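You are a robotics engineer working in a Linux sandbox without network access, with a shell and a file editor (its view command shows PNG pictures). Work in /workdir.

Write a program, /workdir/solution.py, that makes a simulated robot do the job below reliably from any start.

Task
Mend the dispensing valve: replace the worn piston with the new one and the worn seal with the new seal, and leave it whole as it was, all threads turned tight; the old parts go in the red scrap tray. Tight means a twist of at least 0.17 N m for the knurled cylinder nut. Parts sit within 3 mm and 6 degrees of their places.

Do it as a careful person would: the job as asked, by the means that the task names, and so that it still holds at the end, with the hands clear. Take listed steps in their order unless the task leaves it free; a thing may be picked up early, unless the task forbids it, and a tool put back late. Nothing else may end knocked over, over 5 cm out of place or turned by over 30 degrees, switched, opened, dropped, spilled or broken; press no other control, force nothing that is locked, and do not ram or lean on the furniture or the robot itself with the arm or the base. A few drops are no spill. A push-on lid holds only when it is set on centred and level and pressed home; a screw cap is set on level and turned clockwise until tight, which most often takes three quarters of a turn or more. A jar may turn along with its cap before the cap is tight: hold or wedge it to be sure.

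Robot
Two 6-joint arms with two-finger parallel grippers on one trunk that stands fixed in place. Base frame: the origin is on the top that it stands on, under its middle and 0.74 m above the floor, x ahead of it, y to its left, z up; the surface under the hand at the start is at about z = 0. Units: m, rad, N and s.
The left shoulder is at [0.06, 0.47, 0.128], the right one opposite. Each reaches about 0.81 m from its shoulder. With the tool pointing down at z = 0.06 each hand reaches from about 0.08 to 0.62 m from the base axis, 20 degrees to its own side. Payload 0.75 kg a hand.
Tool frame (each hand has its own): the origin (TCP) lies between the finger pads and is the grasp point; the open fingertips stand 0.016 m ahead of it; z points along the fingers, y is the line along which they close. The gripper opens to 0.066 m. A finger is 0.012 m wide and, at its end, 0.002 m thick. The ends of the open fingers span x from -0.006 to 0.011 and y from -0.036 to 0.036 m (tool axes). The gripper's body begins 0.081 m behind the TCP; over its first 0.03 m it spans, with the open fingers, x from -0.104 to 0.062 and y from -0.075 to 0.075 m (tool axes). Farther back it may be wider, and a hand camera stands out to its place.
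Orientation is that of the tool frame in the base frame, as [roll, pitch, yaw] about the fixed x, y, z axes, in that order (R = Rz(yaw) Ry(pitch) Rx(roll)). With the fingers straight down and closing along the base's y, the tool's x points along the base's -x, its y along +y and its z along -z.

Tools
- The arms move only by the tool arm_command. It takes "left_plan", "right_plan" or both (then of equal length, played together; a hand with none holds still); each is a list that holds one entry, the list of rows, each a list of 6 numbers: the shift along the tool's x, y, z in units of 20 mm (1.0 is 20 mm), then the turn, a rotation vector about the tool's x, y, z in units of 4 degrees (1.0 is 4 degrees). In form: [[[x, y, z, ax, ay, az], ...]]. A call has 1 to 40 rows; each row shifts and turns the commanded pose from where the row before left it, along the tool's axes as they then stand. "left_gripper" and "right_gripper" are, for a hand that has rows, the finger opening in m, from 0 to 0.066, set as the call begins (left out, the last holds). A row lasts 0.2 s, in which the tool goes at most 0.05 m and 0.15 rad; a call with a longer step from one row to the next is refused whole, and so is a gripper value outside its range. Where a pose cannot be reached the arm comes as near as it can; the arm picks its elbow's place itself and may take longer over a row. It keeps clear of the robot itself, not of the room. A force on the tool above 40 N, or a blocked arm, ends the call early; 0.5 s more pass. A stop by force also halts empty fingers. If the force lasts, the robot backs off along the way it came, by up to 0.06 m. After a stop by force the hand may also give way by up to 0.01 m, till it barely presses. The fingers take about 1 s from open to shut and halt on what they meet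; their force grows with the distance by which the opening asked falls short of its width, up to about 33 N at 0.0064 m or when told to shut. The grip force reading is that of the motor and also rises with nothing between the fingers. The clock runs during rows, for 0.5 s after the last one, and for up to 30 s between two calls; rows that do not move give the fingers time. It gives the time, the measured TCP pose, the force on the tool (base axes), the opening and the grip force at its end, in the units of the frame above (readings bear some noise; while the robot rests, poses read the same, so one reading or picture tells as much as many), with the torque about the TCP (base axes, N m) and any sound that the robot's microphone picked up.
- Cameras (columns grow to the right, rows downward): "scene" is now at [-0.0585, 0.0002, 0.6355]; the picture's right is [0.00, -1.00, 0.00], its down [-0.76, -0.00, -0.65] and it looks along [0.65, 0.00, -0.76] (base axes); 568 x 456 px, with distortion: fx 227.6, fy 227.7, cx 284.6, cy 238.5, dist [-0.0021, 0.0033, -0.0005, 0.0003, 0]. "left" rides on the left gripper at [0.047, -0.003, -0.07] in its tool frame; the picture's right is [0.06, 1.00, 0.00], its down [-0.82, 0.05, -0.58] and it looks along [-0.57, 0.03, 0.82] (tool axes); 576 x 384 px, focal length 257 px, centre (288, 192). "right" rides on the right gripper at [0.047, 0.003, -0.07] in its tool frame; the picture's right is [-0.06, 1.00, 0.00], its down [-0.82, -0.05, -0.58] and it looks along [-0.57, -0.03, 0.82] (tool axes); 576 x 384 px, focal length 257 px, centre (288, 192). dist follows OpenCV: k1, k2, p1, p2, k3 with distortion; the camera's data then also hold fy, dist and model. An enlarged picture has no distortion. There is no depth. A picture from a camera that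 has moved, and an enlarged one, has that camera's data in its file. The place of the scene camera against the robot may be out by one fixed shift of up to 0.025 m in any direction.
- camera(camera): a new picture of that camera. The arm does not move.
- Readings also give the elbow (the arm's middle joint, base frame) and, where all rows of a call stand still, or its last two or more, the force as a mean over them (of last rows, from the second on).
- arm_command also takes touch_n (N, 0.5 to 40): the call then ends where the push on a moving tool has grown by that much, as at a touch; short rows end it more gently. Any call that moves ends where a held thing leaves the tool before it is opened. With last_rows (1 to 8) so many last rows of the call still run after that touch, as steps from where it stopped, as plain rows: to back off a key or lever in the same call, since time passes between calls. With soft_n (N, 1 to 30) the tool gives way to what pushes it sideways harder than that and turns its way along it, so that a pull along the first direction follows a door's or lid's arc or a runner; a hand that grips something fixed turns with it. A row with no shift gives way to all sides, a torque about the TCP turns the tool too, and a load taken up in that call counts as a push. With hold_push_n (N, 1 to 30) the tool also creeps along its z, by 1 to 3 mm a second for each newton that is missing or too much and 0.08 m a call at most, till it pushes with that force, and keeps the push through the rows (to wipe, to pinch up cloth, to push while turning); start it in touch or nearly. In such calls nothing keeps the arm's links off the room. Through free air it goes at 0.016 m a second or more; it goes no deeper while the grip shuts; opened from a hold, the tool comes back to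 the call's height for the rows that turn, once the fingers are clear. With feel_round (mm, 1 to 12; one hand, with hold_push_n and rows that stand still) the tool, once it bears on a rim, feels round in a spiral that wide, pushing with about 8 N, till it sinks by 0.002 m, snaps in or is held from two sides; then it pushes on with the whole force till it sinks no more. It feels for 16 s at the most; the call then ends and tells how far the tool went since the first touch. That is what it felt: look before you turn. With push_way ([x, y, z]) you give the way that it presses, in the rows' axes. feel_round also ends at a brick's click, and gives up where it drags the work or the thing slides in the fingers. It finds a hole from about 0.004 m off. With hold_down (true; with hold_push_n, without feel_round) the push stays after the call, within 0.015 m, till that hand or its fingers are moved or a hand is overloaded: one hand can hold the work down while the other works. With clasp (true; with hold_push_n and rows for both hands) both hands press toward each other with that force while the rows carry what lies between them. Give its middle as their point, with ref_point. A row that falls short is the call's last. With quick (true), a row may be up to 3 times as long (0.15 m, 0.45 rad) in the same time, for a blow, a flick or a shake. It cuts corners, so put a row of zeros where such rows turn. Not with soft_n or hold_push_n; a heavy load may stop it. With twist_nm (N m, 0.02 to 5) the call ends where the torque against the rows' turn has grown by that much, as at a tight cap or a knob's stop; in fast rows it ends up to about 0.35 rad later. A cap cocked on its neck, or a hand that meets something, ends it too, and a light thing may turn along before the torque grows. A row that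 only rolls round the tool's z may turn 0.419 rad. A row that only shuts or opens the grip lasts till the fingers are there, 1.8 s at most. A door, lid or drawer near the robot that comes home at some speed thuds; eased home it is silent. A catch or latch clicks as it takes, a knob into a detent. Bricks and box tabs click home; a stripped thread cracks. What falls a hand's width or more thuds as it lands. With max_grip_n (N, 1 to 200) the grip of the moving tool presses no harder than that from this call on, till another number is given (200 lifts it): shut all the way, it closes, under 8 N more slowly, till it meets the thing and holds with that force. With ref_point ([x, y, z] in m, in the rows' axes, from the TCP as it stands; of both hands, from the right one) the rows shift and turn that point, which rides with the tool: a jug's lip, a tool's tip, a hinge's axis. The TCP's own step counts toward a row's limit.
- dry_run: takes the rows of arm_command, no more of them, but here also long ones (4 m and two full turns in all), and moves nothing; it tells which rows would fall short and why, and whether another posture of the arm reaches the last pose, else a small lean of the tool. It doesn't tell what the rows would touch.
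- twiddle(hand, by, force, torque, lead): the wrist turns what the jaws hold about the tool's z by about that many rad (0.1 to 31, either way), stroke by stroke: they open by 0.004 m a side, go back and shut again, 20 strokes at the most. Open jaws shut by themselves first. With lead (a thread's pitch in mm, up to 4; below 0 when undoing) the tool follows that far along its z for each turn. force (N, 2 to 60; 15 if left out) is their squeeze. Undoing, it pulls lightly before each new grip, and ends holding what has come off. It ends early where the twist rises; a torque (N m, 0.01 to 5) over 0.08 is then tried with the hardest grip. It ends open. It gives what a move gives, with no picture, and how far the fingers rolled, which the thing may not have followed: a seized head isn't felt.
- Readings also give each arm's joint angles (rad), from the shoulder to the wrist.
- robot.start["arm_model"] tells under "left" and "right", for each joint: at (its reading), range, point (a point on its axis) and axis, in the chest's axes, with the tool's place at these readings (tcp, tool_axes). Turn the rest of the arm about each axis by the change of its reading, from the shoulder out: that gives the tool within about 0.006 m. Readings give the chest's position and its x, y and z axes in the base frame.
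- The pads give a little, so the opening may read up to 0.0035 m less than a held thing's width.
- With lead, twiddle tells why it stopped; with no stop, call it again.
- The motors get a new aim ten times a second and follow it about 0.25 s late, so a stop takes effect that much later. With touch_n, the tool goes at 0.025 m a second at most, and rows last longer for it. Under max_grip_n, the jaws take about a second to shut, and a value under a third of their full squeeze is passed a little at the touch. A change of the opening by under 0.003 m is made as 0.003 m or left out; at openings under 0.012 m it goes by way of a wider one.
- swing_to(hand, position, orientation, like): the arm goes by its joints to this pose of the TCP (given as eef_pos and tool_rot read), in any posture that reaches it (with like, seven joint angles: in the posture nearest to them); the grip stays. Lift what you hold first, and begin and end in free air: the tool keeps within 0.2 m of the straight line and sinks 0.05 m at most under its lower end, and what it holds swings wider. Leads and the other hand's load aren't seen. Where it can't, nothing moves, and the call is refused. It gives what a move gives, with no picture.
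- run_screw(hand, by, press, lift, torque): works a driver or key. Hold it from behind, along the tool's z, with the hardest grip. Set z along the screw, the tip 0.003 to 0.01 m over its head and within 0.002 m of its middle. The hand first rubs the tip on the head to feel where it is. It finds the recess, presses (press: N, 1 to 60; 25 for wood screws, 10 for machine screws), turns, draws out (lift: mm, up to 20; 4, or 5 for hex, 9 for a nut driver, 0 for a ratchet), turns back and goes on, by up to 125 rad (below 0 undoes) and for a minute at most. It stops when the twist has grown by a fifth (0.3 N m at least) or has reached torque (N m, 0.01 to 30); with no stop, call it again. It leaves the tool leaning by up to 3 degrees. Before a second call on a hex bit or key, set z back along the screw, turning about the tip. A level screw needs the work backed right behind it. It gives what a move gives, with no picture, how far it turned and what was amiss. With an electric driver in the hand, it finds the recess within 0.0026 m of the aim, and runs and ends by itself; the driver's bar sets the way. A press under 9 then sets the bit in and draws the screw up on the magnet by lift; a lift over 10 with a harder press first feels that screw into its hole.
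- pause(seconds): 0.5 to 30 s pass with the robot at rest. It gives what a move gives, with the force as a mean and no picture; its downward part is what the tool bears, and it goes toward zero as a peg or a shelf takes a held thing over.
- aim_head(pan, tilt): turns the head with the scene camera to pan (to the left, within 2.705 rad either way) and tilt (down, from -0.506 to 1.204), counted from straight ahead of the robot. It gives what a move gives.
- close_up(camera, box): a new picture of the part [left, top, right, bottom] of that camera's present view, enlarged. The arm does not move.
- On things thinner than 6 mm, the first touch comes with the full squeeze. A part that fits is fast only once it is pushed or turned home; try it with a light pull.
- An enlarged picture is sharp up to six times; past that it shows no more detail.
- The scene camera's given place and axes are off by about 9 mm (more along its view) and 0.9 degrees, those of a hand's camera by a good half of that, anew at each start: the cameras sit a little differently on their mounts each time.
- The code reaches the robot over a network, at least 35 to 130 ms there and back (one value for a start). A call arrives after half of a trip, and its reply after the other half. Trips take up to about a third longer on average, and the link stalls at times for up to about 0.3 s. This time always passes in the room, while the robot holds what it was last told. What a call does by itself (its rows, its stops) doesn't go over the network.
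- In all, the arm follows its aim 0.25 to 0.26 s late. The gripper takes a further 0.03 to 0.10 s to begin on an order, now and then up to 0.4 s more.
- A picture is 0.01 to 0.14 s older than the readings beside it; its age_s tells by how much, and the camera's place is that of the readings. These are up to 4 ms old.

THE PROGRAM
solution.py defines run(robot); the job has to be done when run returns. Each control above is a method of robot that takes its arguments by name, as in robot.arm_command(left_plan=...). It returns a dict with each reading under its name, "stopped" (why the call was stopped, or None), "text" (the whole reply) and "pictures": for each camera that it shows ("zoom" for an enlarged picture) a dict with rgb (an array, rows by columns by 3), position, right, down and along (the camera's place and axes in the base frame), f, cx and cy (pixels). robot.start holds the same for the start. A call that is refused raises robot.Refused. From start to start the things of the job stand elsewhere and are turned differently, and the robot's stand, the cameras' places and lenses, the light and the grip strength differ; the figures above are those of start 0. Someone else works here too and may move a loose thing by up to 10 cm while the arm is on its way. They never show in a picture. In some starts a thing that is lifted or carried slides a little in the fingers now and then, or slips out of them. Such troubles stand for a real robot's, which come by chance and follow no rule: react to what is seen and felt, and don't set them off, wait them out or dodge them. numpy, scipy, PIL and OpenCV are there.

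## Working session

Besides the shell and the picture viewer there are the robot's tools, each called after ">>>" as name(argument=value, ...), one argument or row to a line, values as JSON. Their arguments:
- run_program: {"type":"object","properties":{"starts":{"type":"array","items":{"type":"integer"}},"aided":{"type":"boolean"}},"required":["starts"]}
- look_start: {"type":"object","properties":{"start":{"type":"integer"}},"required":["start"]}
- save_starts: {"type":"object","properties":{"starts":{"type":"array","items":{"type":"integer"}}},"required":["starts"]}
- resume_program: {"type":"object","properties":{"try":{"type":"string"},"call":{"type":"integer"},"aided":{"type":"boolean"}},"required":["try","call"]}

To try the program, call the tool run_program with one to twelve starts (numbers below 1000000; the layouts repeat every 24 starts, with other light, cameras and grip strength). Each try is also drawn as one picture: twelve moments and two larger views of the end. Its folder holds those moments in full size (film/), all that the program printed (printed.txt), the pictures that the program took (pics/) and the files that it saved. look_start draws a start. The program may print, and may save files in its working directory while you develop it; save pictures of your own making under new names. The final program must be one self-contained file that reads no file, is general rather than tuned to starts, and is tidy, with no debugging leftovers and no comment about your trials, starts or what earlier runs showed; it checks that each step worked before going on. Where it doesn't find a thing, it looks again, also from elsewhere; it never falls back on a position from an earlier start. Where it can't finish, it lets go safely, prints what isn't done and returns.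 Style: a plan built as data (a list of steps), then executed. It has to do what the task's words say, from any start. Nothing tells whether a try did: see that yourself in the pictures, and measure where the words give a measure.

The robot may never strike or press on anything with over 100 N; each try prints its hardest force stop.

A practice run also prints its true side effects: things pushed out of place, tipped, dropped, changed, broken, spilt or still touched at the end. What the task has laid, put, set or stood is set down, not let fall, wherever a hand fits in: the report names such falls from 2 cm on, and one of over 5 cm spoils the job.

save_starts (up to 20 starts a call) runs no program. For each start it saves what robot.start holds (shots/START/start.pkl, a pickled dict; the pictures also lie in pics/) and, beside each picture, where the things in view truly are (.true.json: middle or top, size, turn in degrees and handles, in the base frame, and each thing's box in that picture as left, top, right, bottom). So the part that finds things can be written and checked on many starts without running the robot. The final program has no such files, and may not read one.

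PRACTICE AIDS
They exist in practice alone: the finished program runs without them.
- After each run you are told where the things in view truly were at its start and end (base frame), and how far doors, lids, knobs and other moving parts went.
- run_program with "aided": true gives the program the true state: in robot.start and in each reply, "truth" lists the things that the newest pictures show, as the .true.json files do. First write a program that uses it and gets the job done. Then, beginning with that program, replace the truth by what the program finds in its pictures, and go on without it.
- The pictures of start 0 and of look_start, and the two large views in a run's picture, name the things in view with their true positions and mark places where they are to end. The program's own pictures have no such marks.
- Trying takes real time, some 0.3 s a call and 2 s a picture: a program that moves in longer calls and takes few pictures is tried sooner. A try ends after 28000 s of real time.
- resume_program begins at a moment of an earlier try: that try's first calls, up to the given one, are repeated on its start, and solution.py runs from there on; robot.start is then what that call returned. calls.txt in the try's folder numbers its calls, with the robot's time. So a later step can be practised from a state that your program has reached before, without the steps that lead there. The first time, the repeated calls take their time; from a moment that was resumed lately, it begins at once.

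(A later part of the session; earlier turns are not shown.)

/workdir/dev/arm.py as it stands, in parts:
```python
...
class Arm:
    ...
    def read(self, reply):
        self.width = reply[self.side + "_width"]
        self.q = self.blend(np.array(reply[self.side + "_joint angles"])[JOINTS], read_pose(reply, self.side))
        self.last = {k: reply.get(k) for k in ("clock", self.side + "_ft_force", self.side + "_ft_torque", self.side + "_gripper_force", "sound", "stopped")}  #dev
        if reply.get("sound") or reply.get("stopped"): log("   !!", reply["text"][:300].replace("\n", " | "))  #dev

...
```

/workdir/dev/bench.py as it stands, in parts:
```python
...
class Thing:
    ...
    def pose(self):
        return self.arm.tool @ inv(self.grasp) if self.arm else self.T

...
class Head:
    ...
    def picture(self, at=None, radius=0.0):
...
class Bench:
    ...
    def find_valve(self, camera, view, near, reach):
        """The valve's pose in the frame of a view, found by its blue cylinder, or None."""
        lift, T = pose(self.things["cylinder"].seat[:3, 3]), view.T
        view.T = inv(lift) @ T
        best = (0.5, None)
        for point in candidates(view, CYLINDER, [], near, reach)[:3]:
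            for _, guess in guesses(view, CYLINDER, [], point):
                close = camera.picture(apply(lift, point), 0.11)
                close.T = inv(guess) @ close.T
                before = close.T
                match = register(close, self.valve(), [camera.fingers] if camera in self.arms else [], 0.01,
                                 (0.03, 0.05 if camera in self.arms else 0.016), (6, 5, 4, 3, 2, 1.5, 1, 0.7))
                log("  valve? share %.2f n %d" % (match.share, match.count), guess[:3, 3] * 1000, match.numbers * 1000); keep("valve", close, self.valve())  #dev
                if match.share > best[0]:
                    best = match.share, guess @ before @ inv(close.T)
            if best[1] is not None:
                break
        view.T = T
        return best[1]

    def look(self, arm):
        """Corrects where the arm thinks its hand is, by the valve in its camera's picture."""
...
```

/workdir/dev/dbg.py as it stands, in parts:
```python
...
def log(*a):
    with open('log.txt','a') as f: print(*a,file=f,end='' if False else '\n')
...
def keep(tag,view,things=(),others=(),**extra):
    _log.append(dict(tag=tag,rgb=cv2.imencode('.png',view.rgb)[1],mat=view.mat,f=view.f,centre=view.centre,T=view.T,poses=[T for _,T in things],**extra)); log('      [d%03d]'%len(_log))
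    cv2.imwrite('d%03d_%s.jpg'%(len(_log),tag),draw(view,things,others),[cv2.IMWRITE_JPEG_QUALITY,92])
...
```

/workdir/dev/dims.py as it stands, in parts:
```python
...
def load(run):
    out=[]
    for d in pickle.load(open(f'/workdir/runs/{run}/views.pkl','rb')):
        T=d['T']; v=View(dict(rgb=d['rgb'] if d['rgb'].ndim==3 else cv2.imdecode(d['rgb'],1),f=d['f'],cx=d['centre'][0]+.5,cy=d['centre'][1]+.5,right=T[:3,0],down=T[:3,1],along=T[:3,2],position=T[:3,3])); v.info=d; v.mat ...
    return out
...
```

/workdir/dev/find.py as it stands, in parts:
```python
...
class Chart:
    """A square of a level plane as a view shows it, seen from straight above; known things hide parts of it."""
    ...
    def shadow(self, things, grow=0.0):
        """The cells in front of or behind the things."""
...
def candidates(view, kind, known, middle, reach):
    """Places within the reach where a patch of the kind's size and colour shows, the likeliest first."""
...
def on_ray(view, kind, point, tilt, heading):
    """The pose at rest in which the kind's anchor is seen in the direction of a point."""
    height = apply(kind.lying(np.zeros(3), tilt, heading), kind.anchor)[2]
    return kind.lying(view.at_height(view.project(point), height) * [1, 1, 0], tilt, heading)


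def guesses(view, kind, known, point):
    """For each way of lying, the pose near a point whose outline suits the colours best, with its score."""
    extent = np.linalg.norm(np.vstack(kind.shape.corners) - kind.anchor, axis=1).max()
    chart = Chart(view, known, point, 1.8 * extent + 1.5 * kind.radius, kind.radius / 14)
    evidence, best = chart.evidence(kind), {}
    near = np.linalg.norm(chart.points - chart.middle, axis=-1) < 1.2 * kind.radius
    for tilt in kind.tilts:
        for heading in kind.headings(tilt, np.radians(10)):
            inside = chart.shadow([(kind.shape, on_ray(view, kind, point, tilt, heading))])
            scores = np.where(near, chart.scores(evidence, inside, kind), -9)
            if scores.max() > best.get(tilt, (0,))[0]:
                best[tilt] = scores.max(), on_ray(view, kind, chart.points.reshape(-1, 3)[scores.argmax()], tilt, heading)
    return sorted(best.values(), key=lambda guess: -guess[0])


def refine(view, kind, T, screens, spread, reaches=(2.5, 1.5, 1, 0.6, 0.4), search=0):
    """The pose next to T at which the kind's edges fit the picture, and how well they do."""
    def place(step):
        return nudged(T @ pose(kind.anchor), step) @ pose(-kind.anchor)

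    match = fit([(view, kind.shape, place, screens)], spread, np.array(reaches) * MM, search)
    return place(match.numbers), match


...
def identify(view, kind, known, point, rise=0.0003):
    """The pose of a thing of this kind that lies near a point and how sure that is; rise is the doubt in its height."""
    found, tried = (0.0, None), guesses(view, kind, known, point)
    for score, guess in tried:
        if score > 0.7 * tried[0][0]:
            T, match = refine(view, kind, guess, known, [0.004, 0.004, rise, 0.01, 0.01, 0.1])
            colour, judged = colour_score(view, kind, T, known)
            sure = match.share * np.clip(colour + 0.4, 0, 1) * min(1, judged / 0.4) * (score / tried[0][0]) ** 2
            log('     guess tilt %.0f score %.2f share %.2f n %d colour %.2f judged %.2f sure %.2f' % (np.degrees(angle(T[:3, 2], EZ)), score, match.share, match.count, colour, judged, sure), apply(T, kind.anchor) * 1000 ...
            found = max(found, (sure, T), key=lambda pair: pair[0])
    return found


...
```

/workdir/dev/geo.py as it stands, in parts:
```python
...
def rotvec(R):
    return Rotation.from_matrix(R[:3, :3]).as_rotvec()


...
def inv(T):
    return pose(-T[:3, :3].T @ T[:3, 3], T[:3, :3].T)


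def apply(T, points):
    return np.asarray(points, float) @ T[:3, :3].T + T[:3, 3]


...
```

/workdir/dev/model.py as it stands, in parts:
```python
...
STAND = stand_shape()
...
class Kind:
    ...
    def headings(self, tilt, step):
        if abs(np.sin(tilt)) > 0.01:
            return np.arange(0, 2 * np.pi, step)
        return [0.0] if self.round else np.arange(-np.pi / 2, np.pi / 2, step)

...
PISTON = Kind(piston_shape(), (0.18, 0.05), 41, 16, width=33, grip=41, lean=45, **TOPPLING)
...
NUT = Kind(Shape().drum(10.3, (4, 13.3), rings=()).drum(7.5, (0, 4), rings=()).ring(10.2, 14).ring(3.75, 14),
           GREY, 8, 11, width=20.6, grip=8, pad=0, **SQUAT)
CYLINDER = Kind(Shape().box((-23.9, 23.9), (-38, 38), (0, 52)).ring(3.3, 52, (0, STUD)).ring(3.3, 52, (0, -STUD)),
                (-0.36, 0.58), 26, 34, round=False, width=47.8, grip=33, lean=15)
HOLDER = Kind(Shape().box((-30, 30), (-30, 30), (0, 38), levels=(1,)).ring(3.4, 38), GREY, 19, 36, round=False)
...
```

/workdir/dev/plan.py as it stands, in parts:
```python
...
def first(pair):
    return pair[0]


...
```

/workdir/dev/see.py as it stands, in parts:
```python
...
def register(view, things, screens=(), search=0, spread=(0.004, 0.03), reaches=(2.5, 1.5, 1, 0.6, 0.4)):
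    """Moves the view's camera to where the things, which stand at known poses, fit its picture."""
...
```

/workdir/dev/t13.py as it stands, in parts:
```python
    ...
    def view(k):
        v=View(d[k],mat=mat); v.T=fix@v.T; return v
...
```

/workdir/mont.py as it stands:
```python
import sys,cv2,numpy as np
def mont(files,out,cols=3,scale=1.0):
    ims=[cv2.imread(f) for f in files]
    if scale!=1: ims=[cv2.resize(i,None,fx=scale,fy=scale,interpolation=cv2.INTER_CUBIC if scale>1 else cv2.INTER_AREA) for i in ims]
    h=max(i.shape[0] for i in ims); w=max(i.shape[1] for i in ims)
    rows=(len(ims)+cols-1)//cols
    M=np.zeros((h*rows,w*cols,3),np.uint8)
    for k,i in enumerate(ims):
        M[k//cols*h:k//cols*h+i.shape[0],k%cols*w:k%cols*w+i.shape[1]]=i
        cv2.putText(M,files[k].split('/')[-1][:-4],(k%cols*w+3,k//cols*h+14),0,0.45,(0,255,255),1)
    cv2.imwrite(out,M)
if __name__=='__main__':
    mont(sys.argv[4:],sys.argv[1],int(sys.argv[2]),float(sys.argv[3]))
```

```bash
cd /workdir/dev; cat job.py dbg.py build.py
```

```text
from plan import *
# ---------------------------------------------------------------- handling

PITCH = 0.0008
STROKE = 2.85


def travel(bench, arm, tool):
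    """Takes a hand to a pose by a free way, with the other arm out of it."""
    withdraw(bench, bench.right if arm is bench.left else bench.left)
    q = arm.angles(tool)
    if q is None:
        raise Trouble("the %s arm cannot reach there" % arm.side)
    arm.follow(route(bench, arm, q))
    log("   travel t %.0f miss" % arm.last["clock"], gap(tool, arm.tool) * 1000, "q", q)  #dev
    if np.abs(arm.q - q).max() > 0.05:
        raise Trouble("the %s arm did not get there" % arm.side)


def withdraw(bench, arm):
    if np.abs(arm.q - HOME).max() > 0.06:
        arm.follow(route(bench, arm, HOME))


def calibrate(bench, arm):
    """Finds out where the arm's camera and hand truly are, from its fingers and from several views of the valve."""
    side, sights = (1 if arm is bench.left else -1), 0
    mounted = arm.find_mount()
    for yaw, slant in ((-1.0, -0.5), (-0.1, -0.3), (-1.8, -0.3), (-1.2, -0.1), (-0.6, -0.7), (-1.5, -0.7)):
        tool = viewpoint(bench, arm, EZ * 0.07, side * yaw, slant, 0.16 if arm.calibrated else 0.19)
        if tool is not None:
            travel(bench, arm, tool)
            mounted = mounted or arm.find_mount()
            if mounted and bench.look(arm):
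                arm.calibrated, sights = True, sights + 1
            if sights == 3:
                return
    if sights < 2:
        raise Trouble("the %s hand's camera does not make out the valve" % arm.side)


def scout(bench, thing, places):
    """Searches for a loose thing with the hands' cameras, over each of some places."""
    for place in places:
        for arm in sorted(bench.arms, key=lambda arm: (arm is bench.right) != (apply(inv(arm.base), place)[1] < -0.12)):
            way = place - apply(arm.base, arm.chain.points[1])
            tool = viewpoint(bench, arm, place, np.arctan2(way[1], way[0]), -0.5, 0.24)
            if tool is not None:
                if not arm.calibrated:
                    calibrate(bench, arm)
                arm.grip(0.066)
                travel(bench, arm, tool)
                if bench.seek(arm, arm.picture(), thing, place, 0.25):
                    return True
                break
    return False


def locate(bench, thing):
    """Makes sure where a thing is: by the head, then with the arms out of its sight, then by the hands' cameras."""
    last = thing.middle * [1, 1, 0] if thing.T is not None else np.array([0.1, 0, 0])
    bench.glance()
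    if thing.T is None:
        for arm in bench.arms:
            withdraw(bench, arm)
        bench.glance()
        bench.chart()
    places = [last, *np.array([[0.1, 0.05, 0], [0.05, -0.15, 0], [0.05, 0.25, 0], [-0.15, 0.1, 0], [-0.15, -0.15, 0]])]
    if thing.T is None and not scout(bench, thing, places):
        raise Trouble("the %s is nowhere to be seen" % thing.name)


def measure(bench, arm, thing, T, spread, search=0.0):
    """Fits a thing, expected at T, in a close picture from a hand's camera; None if it is not there."""
    kind = thing.kind
    view, screens = arm.picture(apply(T, kind.anchor), 1.4 * kind.radius + 0.008 + search), bench.screens(arm, thing)
    turn = min(spread[1], 0.01) if kind is SPRING else spread[1]
    found, match = refine(view, kind, T, screens, [spread[0]] * 3 + [turn] * 3, search=search)
    log("   measure", thing.name, "share %.2f n %d" % (match.share, match.count), gap(T @ pose(kind.anchor), found @ pose(kind.anchor)) * 1000); keep("measure", view, [(kind.shape, found)], screens)  #dev
    return found if match.share > (0.25 if kind is SPRING else 0.4) and match.count > 12 else None


def sight(bench, arm, thing):
    """Takes a close look at a thing that the hand is about to deal with; it must be about where it was expected."""
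    expected = thing.T
    if thing.seated:
        bench.look(arm)
        if measure(bench, arm, thing, thing.T, (0.002, 0.02)) is not None:
            return
        thing.seated = False
    else:
        view, known = arm.picture(thing.middle, 2 * thing.kind.radius + 0.02), bench.screens(arm, thing)
        sure, T = identify(view, thing.kind, known, thing.middle, 0.003)
        log("   sight", thing.name, "sure %.2f" % sure, gap(thing.T, T)[:3] * 1000 if sure else ""); keep("sight", view, [(thing.kind.shape, T)] if sure else [], known)  #dev
        if sure > 0.3:
            thing.seen_at(T)
            change = gap(expected @ pose(thing.kind.anchor), thing.T @ pose(thing.kind.anchor))
            if np.linalg.norm(change[:3]) < 0.015 and np.linalg.norm(change[3:]) < 0.3:
                return
            raise Trouble("the %s has moved" % thing.name)
    if not bench.seek(arm, arm.picture(), thing, thing.middle, 0.2):
        thing.T = None
    raise Trouble("the %s is not where it was" % thing.name)


def gripped(arm, thing):
    return -0.004 < arm.width - thing.kind.width < 0.003


def check_hold(bench, arm, thing):
    """Makes sure that the thing is in the fingers, and measures how it sits there."""
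    T = measure(bench, arm, thing, thing.pose, (0.003, 0.06)) if gripped(arm, thing) else None
    if T is None and gripped(arm, thing):
        T = measure(bench, arm, thing, thing.pose, (0.006, 0.2), 0.008)
    if T is None:
        raise Trouble("the %s is not held as it should be" % thing.name)
    thing.grasp = inv(T) @ arm.tool


def take(bench, arm, thing, grasp):
    """Grips a thing and lifts it clear."""
    if not arm.calibrated:
        calibrate(bench, arm)
    arm.grip(thing.kind.opening)
    travel(bench, arm, backed(thing.T @ grasp))
    sight(bench, arm, thing)
    arm.move(thing.T @ grasp)
    if thing.seated:
        bench.look(arm)
    else:
        T = measure(bench, arm, thing, thing.T, (0.003, 0.02))
        if T is None:
            raise Trouble("the %s is not between the fingers" % thing.name)
        thing.T = T
    arm.settle(thing.T @ grasp, 0.0012)
    arm.grip(0)
    if not gripped(arm, thing):
        raise Trouble("the fingers have missed the %s" % thing.name)
    if thing.seated and thing.kind is NUT:
        unscrew(bench, arm, thing)
    else:
        grasp = pose(inv(grasp)[:3, 3] * [0, 1, 0] + (inv(arm.tool) @ thing.T)[:3, 3] * [1, 0, 1], inv(grasp)[:3, :3])
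        grasp = inv(grasp)
    thing.arm, thing.grasp, thing.was_seated, thing.seated = arm, grasp, thing.seated, False
    arm.move(moved(arm.tool, EZ * rise(thing, thing.T)), pace=0.006, free=False)
    check_hold(bench, arm, thing)


def release(arm, thing, T):
    """Opens the fingers and draws them off a thing that is then at T."""
    arm.grip(thing.kind.opening)
    thing.arm, thing.T = None, T
    arm.move(backed(arm.tool), pace=0.008)


def hover(bench, arm, thing, places):
    """Carries the held thing to over the handiest of some places, and gives that place."""
    _, place = stance(arm, thing, places, thing.grasp, bench.cloud(thing))
    if place is None:
        raise Trouble("there is no room to put the %s" % thing.name)
    travel(bench, arm, moved(place @ thing.grasp, EZ * rise(thing, place)))
    return place


def set_down(bench, arm, thing, places, support=None):
    """Sets the held thing down on the mat, or in the support."""
    place = hover(bench, arm, thing, places)
    if support:
        before = support.T
        sight(bench, arm, support)
        place = moved(place, (support.T - before)[:3, 3] * [1, 1, 0])
    check_hold(bench, arm, thing)
    arm.move(moved(place @ thing.grasp, -0.002 * EZ), pace=0.005, free=False)
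    release(arm, thing, moved(place, (thing.middle - apply(place, thing.kind.anchor)) * [1, 1, 0]))
    sight(bench, arm, thing)


def upright(arm, at):
    """The tool's pose at a point, turned as little as it takes to point straight down."""
    return pose(at, swing(arm.tool[:3, 2], -EZ) @ arm.tool[:3, :3])


def height(arm, thing):
    """How far the held thing is above its seat."""
    return thing.pose[2, 3] - thing.seat[2, 3]


def insert(bench, arm, thing):
    """Lowers the held thing into its seat as far as it goes by itself, feeling round if it is caught at the mouth."""
    seat = hover(bench, arm, thing, seat_places(bench, thing))
    for offset in np.array([[0, 0, 0], [0, 0, 0], [1.5, 0, 0], [-1.5, 0, 0], [0, 1.5, 0], [0, -1.5, 0]]) * MM:
        mouth = moved(seat, offset + EZ * thing.entry)
        arm.move(moved(mouth @ thing.grasp, EZ * 0.005))
        bench.look(arm)
        check_hold(bench, arm, thing)
        arm.settle(moved(mouth @ thing.grasp, EZ * 0.004), 0.002)
        foot = inv(thing.grasp)[:3, 3]
        arm.trim(foot, mouth[:3, 3])
        arm.sink(foot, height(arm, thing) - thing.entry + 0.005)
        log("   sunk to", (thing.pose[:3, 3] - seat[:3, 3]) * 1000, "entry", thing.entry * 1000, "tilt", thing.pose[:2, 2] * 1000)  #dev
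        if height(arm, thing) < thing.entry - 0.0015:
            return moved(seat, (thing.pose[:3, 3] - seat[:3, 3]) * [0.5, 0.5, 0])
    raise Trouble("the %s does not go in" % thing.name)


def push_home(bench, arm, thing, seat):
    arm.move(moved(seat @ thing.grasp, -0.001 * EZ), pace=0.005, free=False)
    log("   lowered to", (thing.pose[:3, 3] - thing.seat[:3, 3]) * 1000)  #dev
    for force in (6, 14, 24):
        if height(arm, thing) > 0.001 or thing.kind is SEAL:
            arm.move(moved(arm.tool, -0.001 * EZ), force=-force * EZ)
            log("   pushed with", force, (thing.pose[:3, 3] - thing.seat[:3, 3]) * 1000, arm.last)  #dev
    if height(arm, thing) > 0.004:
        raise Trouble("the %s is stuck above its seat" % thing.name)


def regrip(arm, nut, to, at):
    """Lets go of a nut, turns the wrist back and centres the fingers on the nut again."""
    arm.grip(nut.kind.opening - 0.004)
    arm.roll(to)
    arm.settle(upright(arm, at), 0.0012)


def unscrew(bench, arm, nut):
    """Undoes the gripped nut stroke by stroke, until a light pull lifts it."""
    at = apply(nut.T, nut.kind.grasp(0)[:3, 3])
    for _ in range(16):
        start = arm.q[5]
        arm.roll(STROKE)
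        at = at + EZ * PITCH * (arm.q[5] - start) / (2 * np.pi)
        before = arm.tool
        arm.move(moved(before, EZ * 0.005), pace=0.003, free=False)
        log("   stroke", before[:3, 3] * 1000, "at %.1f" % (at[2] * 1000), "pulled %.1f" % ((arm.tool - before)[2, 3] * 1000))  #dev
        if arm.tool[2, 3] - before[2, 3] > 0.003:
            return
        regrip(arm, nut, -STROKE, at)
        measure(bench, arm, nut, pose(at - nut.kind.grasp(0)[:3, 3]), (0.002, 0.01))  #dev
        arm.grip(0)
        if not gripped(arm, nut):
            raise Trouble("the fingers have missed the %s" % nut.name)
    raise Trouble("the %s does not come off" % nut.name)


def twist(arm):
    """The clockwise torque on what the fingers hold, from how far the wrist lags."""
    return STIFFNESS[5] * (arm.q[5] + arm.band[5, 0] - arm.aim[5] - arm.band[5, 1])


def screw_on(bench, arm, nut):
    """Runs the nut, which rests on its stud, down with a grip so light that it slips there, and then tightens it."""
    for stroke in range(14):
        arm.roll(-STROKE, sink=0.003)
        log("   run down", (nut.pose[:3, 3] - nut.seat[:3, 3]) * 1000, "twist %.3f" % twist(arm), arm.last)  #dev
        if twist(arm) > 0.07:
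            break
        regrip(arm, nut, STROKE, nut.seat[:3, 3] * [1, 1, 0] + EZ * arm.tool[2, 3])
        T = measure(bench, arm, nut, nut.pose, (0.002, 0.01))
        if T is not None:
            log("   nut at", (T[:3, 3] - nut.seat[:3, 3]) * 1000)  #dev
            arm.settle(upright(arm, nut.seat[:3, 3] * [1, 1, 0] + EZ * (T[2, 3] + nut.kind.grasp(0)[2, 3])), 0.0012)
        arm.grip(0, 8)
    else:
        raise Trouble("the %s does not run down" % nut.name)
    regrip(arm, nut, 1.5, apply(nut.seat, nut.kind.grasp(0)[:3, 3]))
    arm.grip(0)
    for _ in range(40):
        arm.roll(arm.aim[5] - 0.012)
        log("   tighten q6 %.4f twist %.3f" % (arm.q[5], twist(arm)), arm.last)  #dev
        if twist(arm) > 0.27:
            return
    raise Trouble("the %s does not get tight" % nut.name)


def put_in(bench, arm, thing):
    """Fits the held thing to the valve and checks that it sits."""
    seat = insert(bench, arm, thing)
    if thing.kind is NUT:
        screw_on(bench, arm, thing)
    else:
        push_home(bench, arm, thing, seat)
    release(arm, thing, thing.seat)
    thing.seated = True
    bench.look(arm)
    T = measure(bench, arm, thing, thing.seat, (0.003, 0.04))
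    if T is None or np.linalg.norm((T - thing.seat)[:3, 3]) > 0.002:
        raise Trouble("the %s does not sit right" % thing.name)


def bring(bench, thing, places, final):
    """Takes a thing to one of its places, by way of the mat if need be."""
    for _ in range(4):
        locate(bench, thing)
        way = direct(bench, thing, places(bench, thing), thing.seated or places is seat_places)
        if way:
            take(bench, *way[:1], thing, way[1])
            final(way[0])
            return
        way = relay(bench, thing)
        if way is None:
            raise Trouble("the %s cannot be got at" % thing.name)
        arm, grasp, rest = way
        take(bench, arm, thing, grasp)
        set_down(bench, arm, thing, rest)
    raise Trouble("the %s cannot be brought round" % thing.name)


# ---------------------------------------------------------------- the job

def survey(bench, _):
    for arm in bench.arms:
        arm.synchronise()
        withdraw(bench, arm)
    for pan, tilt in ((0.15, 1.05), (-0.3, 0.9), (0.6, 0.9)):
        bench.head.turn(pan, tilt)
        valve = bench.find_valve(bench.head, bench.head.picture(), np.array([0.3, 0.05, 0]), 0.3)
        if valve is not None:
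            break
    else:
        raise Trouble("the valve is nowhere to be seen")
    bench.head.fix = inv(valve)
    for arm in bench.arms:
        arm.valve = pose(valve[:3, 3] * [1, 1, 0], rot(EZ * rotvec(valve)[2]))
    bench.glance()
    bench.chart()


def get_ready(bench, _):
    calibrate(bench, bench.left)


def take_off(bench, thing):
    bring(bench, thing, parking_places, lambda arm: set_down(bench, arm, thing, parking_places(bench, thing)))


def scrap(bench, thing):
    tray = bench.things["tray"]
    locate(bench, tray)
    bring(bench, thing, tray_places, lambda arm: set_down(bench, arm, thing, tray_places(bench, thing), tray))


def fit_on(bench, thing):
    bring(bench, thing, seat_places, lambda arm: put_in(bench, arm, thing))


def stand_back(bench, _):
    for arm in bench.arms:
        withdraw(bench, arm)


PLAN = [
    ("look over the bench", survey, None),
    ("find out where the left hand truly is", get_ready, None),
    ("take off the left nut", take_off, "left nut"),
    ("take off the right nut", take_off, "right nut"),
    ("take off the cylinder", take_off, "cylinder"),
    ("take off the spring", take_off, "spring"),
    ("put the worn piston in the tray", scrap, "worn piston"),
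    ("put the worn seal in the tray", scrap, "worn seal"),
    ("fit the new seal", fit_on, "new seal"),
    ("fit the new piston", fit_on, "new piston"),
    ("fit the spring", fit_on, "spring"),
    ("fit the cylinder", fit_on, "cylinder"),
    ("screw the right nut tight", fit_on, "right nut"),
    ("screw the left nut tight", fit_on, "left nut"),
    ("take the hands clear", stand_back, None),
]
import pickle, time, io, base64, zlib, traceback
np.set_printoptions(precision=2,suppress=True,linewidth=220)
_log=[]
class Recorder:
    def __init__(self, robot, start=None, first=0):
        self._r=robot; self.Refused=robot.Refused; self.start=start or robot.start; self.calls=[]; self.first=first
        self.calls.append(('start',{},self._plain(self.start),0))
    def _plain(self,r,pics=True):
        d={k:v for k,v in r.items() if k!='pictures'}
        d['pictures']={k:{a:p[a] for a in p.keys()} for k,p in r.get('pictures',{}).items()} if pics else {}
        return d
    def __getattr__(self,name):
        def call(**kw):
            t=time.time(); r=getattr(self._r,name)(**kw)
            self.calls.append((name,kw,self._plain(r,False),time.time()-t)); return r
        return call
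    def number(self): return self.first+len(self.calls)-1
    def save(self): pickle.dump(self.calls,open('calls.pkl','wb'))
def log(*a):
    with open('log.txt','a') as f: print(*a,file=f,end='' if False else '\n')
def draw(view, things, others=(), scale=1, spacing=4):
    im=cv2.resize(view.rgb[:,:,::-1],None,fx=scale,fy=scale,interpolation=cv2.INTER_CUBIC)
    for i,(shape,T) in enumerate(things):
        p,w,_=view.outline(shape,T,[t for j,t in enumerate(things) if j!=i]+list(others),spacing)
        for u in view.project(apply(T,p)):
            u=(u+0.5)*scale-0.5
            cv2.circle(im,(int(round(u[0]*16)),int(round(u[1]*16))),10,(0,0,255) if i%2==0 else (255,0,255),-1,cv2.LINE_AA,4)
    return im
def keep(tag,view,things=(),others=(),**extra):
    _log.append(dict(tag=tag,rgb=cv2.imencode('.png',view.rgb)[1],mat=view.mat,f=view.f,centre=view.centre,T=view.T,poses=[T for _,T in things],**extra)); log('      [d%03d]'%len(_log))
    cv2.imwrite('d%03d_%s.jpg'%(len(_log),tag),draw(view,things,others),[cv2.IMWRITE_JPEG_QUALITY,92])
def dump(): pickle.dump(_log,open('views.pkl','wb'))
class _P(pickle.Pickler):
    def persistent_id(self,o):
        if isinstance(o,Recorder): return 'robot'
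        if isinstance(o,Shape):
            for k,v in globals().items():
                if v is o: return 'g:'+k
        if isinstance(o,(type,Kind)) or callable(o):
            for k,v in globals().items():
                if v is o and (isinstance(o,Kind) or getattr(o,'__module__','').startswith('<run') or getattr(o,'__module__','')=='__main__'): return 'g:'+k
        return None
def checkpoint(robot,name,obj):
    b=io.BytesIO(); h=obj[1].head; w=h.whole
    if w is not None: h.whole=dict(w,rgb=np.asarray(w['rgb'])*0)
    _P(b).dump(obj); h.whole=w
    pickle.dump((robot.calls[0][2],robot.number(),b.getvalue()),open('ck_%s_%d.pkl'%(name,robot.number()),'wb'))
def restore(robot,text):
    start,first,blob=pickle.loads(zlib.decompress(base64.b64decode(text)))
    robot=Recorder(robot,start,first)
    class U(pickle.Unpickler):
        def persistent_load(self,k): return robot if k=='robot' else globals()[k[2:]]
    return robot,U(io.BytesIO(blob)).load()

STOP=99
def run(robot):
    if STATE: robot,(k0,bench)=restore(robot,STATE)
    else: robot=Recorder(robot); k0,bench=0,Bench(robot)
    try:
        for k,(words,action,name) in enumerate(PLAN):
            if k0<=k<STOP:
                log('==',k,words,'call',robot.number(),'t %.0f'%bench.left.last['clock'])
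                action(bench,bench.things.get(name)); checkpoint(robot,'s%02d'%(k+1),(k+1,bench))
    except Exception:
        log(traceback.format_exc()); print(traceback.format_exc()[-300:])
    finally: dump(); robot.save()
import sys,re,base64,zlib,pickle
args=sys.argv[1:]; state='None'
if '--state' in args:
    i=args.index('--state'); start,first,blob=pickle.load(open(args[i+1],'rb')); del args[i:i+2]
    for p in start['pictures'].values(): p['rgb']=p['rgb']*0
    state=repr(base64.b64encode(zlib.compress(pickle.dumps((start,first,blob)))).decode())
files='geo.py see.py model.py find.py kin.py arm.py bench.py plan.py job.py'.split()+args
out=[re.sub(r'(?m)^from (geo|vis|kin|rec|arm|model|see|find|job|bench|plan) import \*\n','',open('/workdir/dev/'+f).read()) for f in files]
if 'dbg.py' not in args: out=[re.sub(r'(?m)^.*#dev\n','',t) for t in out]
text='\n\n'.join(out)+('\nSTATE=%s\n'%state if 'dbg.py' in args else '')
compile(text,'solution.py','exec')
open('/workdir/solution.py','w').write(text)
```

```bash
cd /workdir; python3 mont.py pics/a.png 3 0.9 runs/018_start0/d001_valve.jpg runs/018_start0/d002_valve.jpg runs/018_start0/d003_valve.jpg runs/018_start0/d004_glance.jpg runs/018_start0/d008_seek.jpg runs/018_start9/d005_seek.jpg; cat runs/018_start0/calls.txt | head -40
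```

```text
1 0.8 s swing_to
2 3.8 s arm_command
3 4.6 s swing_to
4 5.7 s aim_head
5 5.8 s camera
6 5.8 s camera
7 6.0 s close_up
8 7.5 s aim_head
9 7.5 s camera
10 7.6 s camera
11 7.7 s close_up
12 9.6 s aim_head
13 9.6 s camera
14 9.7 s camera
15 9.8 s close_up
16 10.1 s close_up
17 10.1 s close_up
18 10.3 s close_up
19 10.5 s close_up
20 11.2 s close_up
21 11.9 s close_up
22 12.1 s close_up
23 12.4 s close_up
24 12.6 s close_up
25 12.8 s close_up
26 13.1 s camera
27 14.9 s arm_command
28 14.9 s close_up
29 16.3 s arm_command
30 16.3 s close_up
31 20.2 s arm_command
32 20.2 s camera
33 20.4 s close_up
34 24.0 s arm_command
35 24.1 s camera
36 29.1 s arm_command
37 29.1 s camera
```

View /workdir/pics/a.png

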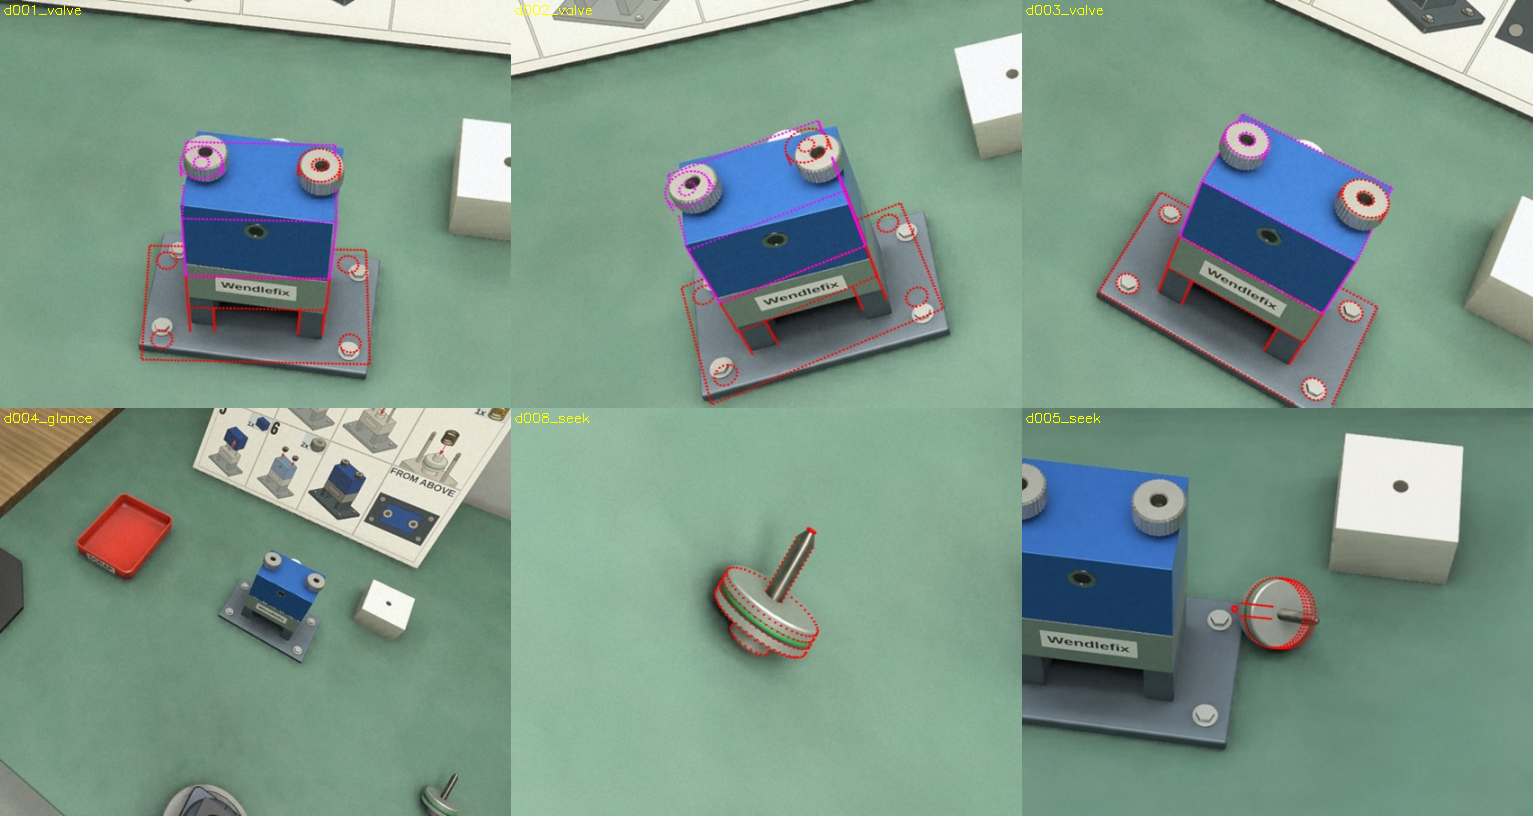

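```bash
cd /workdir/dev; cat dims.py | head -30; cat t13.py; cat t16.py
```

```text
"""dev: fit dimensions (and per-view camera poses) to saved views."""
from model import *
import pickle
np.set_printoptions(precision=2,suppress=True,linewidth=200)
def load(run):
    out=[]
    for d in pickle.load(open(f'/workdir/runs/{run}/views.pkl','rb')):
        T=d['T']; v=View(dict(rgb=d['rgb'] if d['rgb'].ndim==3 else cv2.imdecode(d['rgb'],1),f=d['f'],cx=d['centre'][0]+.5,cy=d['centre'][1]+.5,right=T[:3,0],down=T[:3,1],along=T[:3,2],position=T[:3,3])); v.info=d; v.mat=d.get('mat'); out.append(v)
    return out
def draw(view, things, others=(), scale=1, spacing=4):
    im=cv2.resize(view.rgb[:,:,::-1],None,fx=scale,fy=scale,interpolation=cv2.INTER_CUBIC)
    for i,(shape,T) in enumerate(things):
        p,w,_=view.outline(shape,T,[t for j,t in enumerate(things) if j!=i]+list(others),spacing)
        for u in view.project(apply(T,p)):
            u=(u+0.5)*scale-0.5
            cv2.circle(im,(int(round(u[0]*16)),int(round(u[1]*16))),12,[(0,0,255),(255,0,255),(255,255,0)][i%3],-1,cv2.LINE_AA,4)
    return im
def adjust(views,make,P,reaches=(1.5,1,0.7,0.5,0.35,0.3),cams=(0.001,0.005),sig=2.0,screens=lambda v:()):
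    """make(P)-> list of (shape,T)."""
    names=list(P); P0=dict(P); P=dict(P); n=len(names); T0=[v.T for v in views]
    for reach in reaches:
        things=make(P); pert=[make({**P,k:P[k]+1e-3}) for k in names]
        H=np.zeros((n+6*len(views),)*2); g=np.zeros(len(H)); tot=[]
        for iv,v in enumerate(views):
            for it,(shape,T) in enumerate(things):
                eye=apply(inv(T),v.T[:3,3]); sp=4*np.linalg.norm(eye-shape.middle)/v.f
                pts,ways,_=shape.samples(eye,sp); vis,_,_=v.outline(shape,T,[t for j,t in enumerate(things) if j!=it]+list(screens(v)),4)
                S={p.tobytes() for p in vis}; keep=np.array([p.tobytes() in S for p in pts])
                if keep.sum()<3: continue
                W=apply(T,pts[keep]); px,nr=v.normals(W,ways[keep]@T[:3,:3].T)
from dims import *
import find,time,sys
from find import *
find.log=lambda *a:print(*a)
ims=[]
for s in (0,5,6,9,13,18):
    d=pickle.load(open(f'../runs/017_start{s}/scene.pkl','rb')); tr=d['truth']
    V=pose(np.array(tr['blue air cylinder']['centre'])*[1,1,0])
    mat=mat_tint(d['wide']); z=View(d['blue air cylinder'],mat=mat); z.T=inv(V)@z.T; T0=z.T
    valve=[(STAND,np.eye(4)),(CYLINDER.shape,pose([0,0,.072])),(NUT.shape,pose([0,.029,.124])),(NUT.shape,pose([0,-.029,.124]))]
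    m=register(z,valve,(),0.04,(0.02,0.016),(5,4,3,2,1.5,1,0.7))
    fix=z.T@inv(T0)@inv(V)
    def view(k):
        v=View(d[k],mat=mat); v.T=fix@v.T; return v
    w=view('wide'); print('start',s,'mat',mat,'share %.2f'%m.share,gap(T0,z.T)*1000)
    known=list(valve)
    for name,kind in (('red scrap tray',TRAY),('holder',HOLDER),('new piston',PISTON),('new seal',SEAL)):
        t=time.time(); c=candidates(w,kind,known,[0,0,0],0.42)
        true=np.array(tr[name]['centre'])-V[:3,3] if name in tr else np.array([.1,-.135,.019])
        dist=np.linalg.norm((c-true)[:,:2],axis=1)
        print(' ',name,len(c),'rank',dist.argmin() if len(c) else None,'%.0f'%(dist.min(initial=9)*1000),true*1000)
        if not len(c) or dist.min()>.04: continue
        v=view(name) if name in d else w
        sure,T=identify(v,kind,known,c[dist.argmin()]); print('   t %.1f'%(time.time()-t))
        if T is not None:
            ims.append(cv2.resize(draw(v,[(kind.shape,T)],known),(380,305),interpolation=cv2.INTER_AREA)); known.append((kind.shape,T))
while len(ims)%4: ims.append(ims[0]*0)
cv2.imwrite('../pics/a.png',np.vstack([np.hstack(ims[i:i+4]) for i in range(0,len(ims),4)]))
"""offline planner test on the 24 layouts (truth poses)"""
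import pickle,json,time,sys,builtins
builtins.log=lambda *a:0; builtins.keep=lambda *a,**k:0
from plan import *
np.set_printoptions(precision=0,suppress=True,linewidth=200)
class R: pass
def describe(arm,thing,T,G):
    tool=T@G; lean=angle(G[:3,2],-EZ); q=arm.angles(tool)
    return '%s lean %.0f slant %.0f yaw %.0f room %.0f q6 %.1f'%(arm.side[0],np.degrees(lean),np.degrees(angle(tool[:3,2],-EZ)),np.degrees(np.arctan2(-tool[0,1],tool[1,1])),1000*room(tool,thing.kind.opening,b.cloud(thing),fingers_shape(.05).bottom(tool)-.0005),q[5])
for s in map(int,sys.argv[1:]):
    r=R(); r.start=pickle.load(open(f'../shots/{s}/start.pkl','rb')); b=Bench(r); T={}
    for c in ('scene','left','right'):
        for t in json.load(open(f'../shots/{s}/pics/000_{c}.true.json'))['things']: T[t['name']]=t
    V=pose(np.array(T['blue air cylinder']['centre'])*[1,1,0])
    for a in b.arms: a.valve=V
    b.head.fix=inv(V); b.things['tray'].T=pose([0,.265,0]); b.things['holder'].T=pose([.1,-.135,0])
    for n in ('new seal','new piston'):
        t=T[n]; k=b.things[n].kind; tilt=np.radians({135:136}.get(t['tilt'],t['tilt']))
        head={0:-3.0,2:-2.9,9:1.0,11:-2.9,13:-2.9,20:-2.9,23:-2.9,6:2.1}.get(s,0)
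        b.things[n].T=k.lying((np.array(t['centre'])-V[:3,3])*[1,1,0],tilt,head)
    pic=r.start['pictures']['scene']; b.head.picture=lambda *a:View(pic,inv(V)@View(pic).T,b.head.mat)
    b.chart(); t0=time.time(); print('start',s,'clutter',len(b.clutter),'bare',len(b.bare))
    for a in b.arms: a.q=HOME
    def go(name,what):
        th=b.things[name]
        for k in range(4):
            places={'park':parking_places,'tray':tray_places,'seat':seat_places}[what](b,th)
            w=direct(b,th,places,what=='seat' or th.seated); final=w is not None
            if final: arm,G=w
            else:
                w=relay(b,th)
                if w is None: print('  ',name,'NO PLAN'); return
                arm,G,places=w
            T=th.T; cost,P=stance(arm,th,places,G,b.cloud(th))
            if P is None: print('  ',name,'NO PLACE'); return
            try:
                arm.width=th.kind.opening; arm.q=route(b,arm,arm.angles(backed(T@G)))[-1]; arm.width=th.kind.width
                arm.q=arm.angles(moved(T@G,EZ*rise(th,T))); th.arm,th.grasp,th.seated=arm,G,False
                n=len(route(b,arm,arm.angles(moved(P@G,EZ*rise(th,P)))))
            except Trouble as e: print('  ',name,e); n=0
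            th.arm=None; arm.q=arm.angles(backed(P@G)) if arm is b.left else HOME
            if name.startswith('new') or len(sys.argv)<3: print('  ',name,what if final else 'relay','|',describe(arm,th,T,G),'->',apply(P,th.kind.anchor)[:2]*1000,'tilt %.0f'%np.degrees(angle(P[:3,2],EZ)),describe(arm,th,P,G),'rows',n)
            th.T=P; th.seated=final and what=='seat'
            if final: return
    for n in ('left nut','right nut','cylinder','spring'): go(n,'park')
    for n in ('worn piston','worn seal'): go(n,'tray')
    for n in ('new seal','new piston','spring','cylinder','left nut','right nut'): go(n,'seat')
    print('   t %.0f'%(time.time()-t0))
```

```bash
cd /workdir/dev; python3 - <<'EOF'
import re
s=open('find.py').read()
old=s[s.index('def guesses('):s.index('def refine(')]
new='''def guesses(view, kind, known, point):
    """The poses near a point whose outlines suit the colours best, with their scores, the likeliest first."""
    extent = np.linalg.norm(np.vstack(kind.shape.corners) - kind.anchor, axis=1).max()
    chart = Chart(view, known, point, 1.8 * extent + 1.5 * kind.radius, kind.radius / 14)
    evidence, found, kept = chart.evidence(kind), [], []
    near = np.linalg.norm(chart.points - chart.middle, axis=-1) < 1.2 * kind.radius
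    for tilt in kind.tilts:
        for heading in kind.headings(tilt, np.radians(10 if kind.round else 6)):
            inside = chart.shadow([(kind.shape, on_ray(view, kind, point, tilt, heading))])
            scores = np.where(near, chart.scores(evidence, inside, kind), -9)
            found.append((scores.max(), chart.points.reshape(-1, 3)[scores.argmax()], tilt, heading))
    apart = 0.3 if kind.round else 0.1
    for score, at, tilt, heading in sorted(found, key=lambda guess: -guess[0]):
        if score > 0 and len(kept) < 12 and all(tilt != t or np.cos(heading - h) < np.cos(apart) for _, _, t, h in kept):
            kept.append((score, at, tilt, heading))
    return [(score, on_ray(view, kind, *rest)) for score, *rest in kept]


'''
s=s.replace(old,new)
s=s.replace('''        if score > 0.7 * tried[0][0]:
''','''        if score > 0.7 * tried[0][0] and found[0] < (score / tried[0][0]) ** 2:
''')
open('find.py','w').write(s)
s=open('bench.py').read()
old=s[s.index('        best = (0.5, None)\n        for point in candidates(view, CYLINDER'):s.index('        view.T = T\n        return best[1]')]
new='''        best = (0.5, None)
        for point in candidates(view, CYLINDER, [], near, reach)[:3]:
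            close = camera.picture(apply(lift, point), 0.11)
            seen = close.T
            for _, guess in guesses(view, CYLINDER, [], point)[:6]:
                close.T = inv(guess) @ seen
                match = register(close, self.valve(), [camera.fingers] if camera in self.arms else [], 0.01,
                                 (0.03, 0.05 if camera in self.arms else 0.016), (6, 5, 4, 3, 2, 1.5, 1, 0.7))
                log("  valve? share %.2f n %d" % (match.share, match.count), guess[:3, 3] * 1000, "yaw %.2f" % rotvec(guess)[2], match.numbers * 1000)  #dev
                if match.share > best[0]:
                    best = match.share, seen @ inv(close.T)
                    keep("valve", close, self.valve())  #dev
                if best[0] > 0.65:
                    break
            if best[1] is not None:
                break
'''
s=s.replace(old,new)
open('bench.py','w').write(s)
EOF
cat > t17.py <<'EOF'
from dims import *
import builtins,time
builtins.log=lambda *a:print(*a)
from find import *
v=load('018_start9')[4]
valve=[(STAND,np.eye(4)),(CYLINDER.shape,pose([0,0,.072])),(NUT.shape,pose([0,.029,.124])),(NUT.shape,pose([0,-.029,.124]))]
t=time.time(); sure,T=identify(v,PISTON,valve+[(HOLDER.shape,pose([.1,-.135,0]))],np.array([.024,-.083,.025])); print(sure,time.time()-t,T[:3,2])
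v=load('018_start0')[7]
t=time.time(); sure,T=identify(v,PISTON,valve,np.array([-.12,-.2567,.025])); print(sure,time.time()-t,T[:3,2])
EOF
python3 t17.py
```

```text
     guess tilt 136 score 1.15 share 0.31 n 166 colour 0.86 judged 0.89 sure 0.31 [ 30.55 -80.81  15.98]
     guess tilt 136 score 1.14 share 0.81 n 167 colour 0.83 judged 0.94 sure 0.80 [ 30.61 -81.16  15.94]
     guess tilt 136 score 1.13 share 0.44 n 136 colour 0.82 judged 0.94 sure 0.43 [ 30.97 -81.85  15.94]
     guess tilt 136 score 1.12 share 0.26 n 170 colour 0.83 judged 0.94 sure 0.25 [ 29.92 -81.5   15.96]
     guess tilt 136 score 1.12 share 0.40 n 136 colour 0.80 judged 0.94 sure 0.38 [ 31.05 -82.11  15.94]
     guess tilt 66 score 1.12 share 0.27 n 233 colour 0.86 judged 0.89 sure 0.25 [ 29.29 -82.47  17.85]
     guess tilt 66 score 1.10 share 0.29 n 239 colour 0.79 judged 0.94 sure 0.27 [ 29.23 -81.41  17.87]
     guess tilt 66 score 1.08 share 0.27 n 243 colour 0.75 judged 0.96 sure 0.24 [ 29.83 -82.43  17.85]
     guess tilt 180 score 1.08 share 0.24 n 166 colour 0.76 judged 0.93 sure 0.21 [ 31.   -80.9   15.41]
     guess tilt 136 score 1.07 share 0.37 n 166 colour 0.78 judged 0.94 sure 0.32 [ 30.08 -81.87  15.94]
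     guess tilt 66 score 1.06 share 0.27 n 238 colour 0.76 judged 0.94 sure 0.23 [ 29.31 -81.81  17.86]
     guess tilt 66 score 1.06 share 0.20 n 230 colour 0.91 judged 0.84 sure 0.17 [ 29.18 -81.67  17.86]
0.8039231985628962 0.6672778129577637 [ 0.5   0.49 -0.72]
     guess tilt 136 score 0.71 share 0.61 n 180 colour 0.58 judged 0.90 sure 0.59 [-114.74 -258.32   15.93]
     guess tilt 90 score 0.70 share 0.47 n 210 colour 0.58 judged 0.90 sure 0.44 [-115.09 -257.86   17.02]
0.5941124778521151 0.5138020515441895 [-0.69 -0.06 -0.72]
```

```bash
cd /workdir/dev; python3 build.py dbg.py
```

```text
(no output)
```

>>> run_program(
  starts=[8,4],
)

```text
start 8: the program ran to its end; ended at 387 s after 211 calls; force stops 0; side effects: none; picture: runs/019_start8/film.png
truly, at the start (base frame, m): new seal middle [0.268, -0.01, 0.011], turned -147.0 degrees; new piston middle [0.205, -0.001, 0.029], turned -176.0 degrees; blue air cylinder middle [0.25, 0.1, 0.098], turned -90.0 degrees; knurled cylinder nut middle [0.25, 0.129, 0.131], turned -90.0 degrees; knurled cylinder nut middle [0.25, 0.071, 0.131], turned -90.0 degrees; scrap top [0.25, 0.365, 0.004], turned -90.0 degrees; red scrap tray middle [0.25, 0.365, 0.014], turned -90.0 degrees; manifold bar middle [0.222, -0.55, 0.035], turned -90.0 degrees; knurled coil nut middle [0.385, -0.416, 0.007], turned -90.0 degrees; blue valve coil middle [0.293, -0.335, 0.016], turned -90.0 degrees; knurled coil nut middle [0.385, -0.358, 0.007], turned -90.0 degrees; black valve coil middle [0.201, -0.335, 0.016], turned -90.0 degrees; valve island leaflet middle [0.559, -0.55, 0.133], turned -90.0 degrees; valve leaflet middle [0.53, 0.159, 0.133], turned -80.0 degrees; black valve coil middle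 [0.293, -0.273, 0.016], turned -90.0 degrees; knurled coil nut middle [0.385, -0.3, 0.007], turned -90.0 degrees
truly, at the end (base frame, m): new seal middle [0.268, -0.01, 0.011], turned -147.0 degrees; new piston middle [0.205, -0.001, 0.029], turned -176.0 degrees; yellow return spring middle [0.17, 0.223, 0.01], turned -105.0 degrees; blue air cylinder middle [0.33, 0.22, 0.026], turned -180.0 degrees; knurled cylinder nut middle [0.25, 0.24, 0.007], turned 113.0 degrees; knurled cylinder nut middle [0.132, 0.159, 0.007], turned 0.0 degrees; worn piston middle [0.253, 0.352, 0.017], turned 47.0 degrees; worn seal middle [0.25, 0.101, 0.074], turned -90.0 degrees; scrap top [0.25, 0.365, 0.004], turned -90.0 degrees; red scrap tray middle [0.25, 0.365, 0.014], turned -90.0 degrees; manifold bar middle [0.222, -0.55, 0.035], turned -90.0 degrees; knurled coil nut middle [0.385, -0.416, 0.007], turned -90.0 degrees; blue valve coil middle [0.293, -0.335, 0.016], turned -90.0 degrees; knurled coil nut middle [0.385, -0.358, 0.007], turned -90.0 degrees; black valve coil middle [0.201, -0.335, 0.016], turned -90.0 degrees; valve island leaflet middle [0.559, -0.55, 0.133], turned -90.0 degrees
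^^^^^^^^^^^^^^^^^^^^^^^^^^^^^^^^^^^^^
  File "solution.py", line 1455, in set_down
    sight(bench, arm, thing)
    ~~~~~^^^^^^^^^^^^^^^^^^^
  File "solution.py", line 1383, in sight
    raise Trouble("the %s is not where it was" % thing.name)
<run_path>.Trouble: the worn piston is not where it was

start 4: the program ran to its end; ended at 409 s after 235 calls; force stops 0; side effects: none; picture: runs/019_start4/film.png
truly, at the start (base frame, m): new seal middle [0.26, -0.095, 0.011], turned -114.0 degrees; new piston middle [0.229, -0.01, 0.029], turned 167.0 degrees; blue air cylinder middle [0.3, 0.05, 0.098], turned -90.0 degrees; knurled cylinder nut middle [0.3, 0.079, 0.131], turned -90.0 degrees; knurled cylinder nut middle [0.3, 0.021, 0.131], turned -90.0 degrees; scrap top [0.3, 0.315, 0.004], turned -90.0 degrees; red scrap tray middle [0.3, 0.315, 0.014], turned -90.0 degrees; black valve coil middle [0.251, -0.385, 0.016], turned -90.0 degrees; blue valve coil middle [0.343, -0.385, 0.016], turned -90.0 degrees; manifold bar middle [0.272, -0.6, 0.035], turned -90.0 degrees; knurled coil nut middle [0.435, -0.466, 0.007], turned -90.0 degrees; blue valve coil middle [0.251, -0.323, 0.016], turned -90.0 degrees; black valve coil middle [0.343, -0.323, 0.016], turned -90.0 degrees; knurled coil nut middle [0.435, -0.408, 0.007], turned -90.0 degrees; knurled coil nut middle [0.435, -0.35, 0.007], turned -90.0 degrees; valve leaflet middle [0.599, 0.104, 0.133], turned -93.0 degrees
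truly, at the end (base frame, m): new seal middle [0.26, -0.095, 0.011], turned -114.0 degrees; new piston middle [0.229, -0.01, 0.029], turned 167.0 degrees; yellow return spring middle [0.221, 0.172, 0.01], turned -104.0 degrees; blue air cylinder middle [0.123, 0.151, 0.026], turned -89.0 degrees; knurled cylinder nut middle [0.302, 0.19, 0.007], turned -65.0 degrees; knurled cylinder nut middle [0.382, 0.17, 0.007], turned 11.0 degrees; worn piston middle [0.299, 0.306, 0.017], turned 47.0 degrees; worn seal middle [0.3, 0.05, 0.073], turned -90.0 degrees; scrap top [0.3, 0.315, 0.004], turned -90.0 degrees; red scrap tray middle [0.3, 0.315, 0.014], turned -90.0 degrees; black valve coil middle [0.251, -0.385, 0.016], turned -90.0 degrees; blue valve coil middle [0.343, -0.385, 0.016], turned -90.0 degrees; manifold bar middle [0.272, -0.6, 0.035], turned -90.0 degrees; knurled coil nut middle [0.435, -0.466, 0.007], turned -90.0 degrees; blue valve coil middle [0.251, -0.323, 0.016], turned -90.0 degrees; black valve coil middle [0.343, -0.323, 0.016], turned -90.0 degrees
^^^^^^^^^^^^^^^^^^^^^^^^^^^^^^^^^^^^^
  File "solution.py", line 1455, in set_down
    sight(bench, arm, thing)
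    ~~~~~^^^^^^^^^^^^^^^^^^^
  File "solution.py", line 1383, in sight
    raise Trouble("the %s is not where it was" % thing.name)
<run_path>.Trouble: the worn piston is not where it was
```

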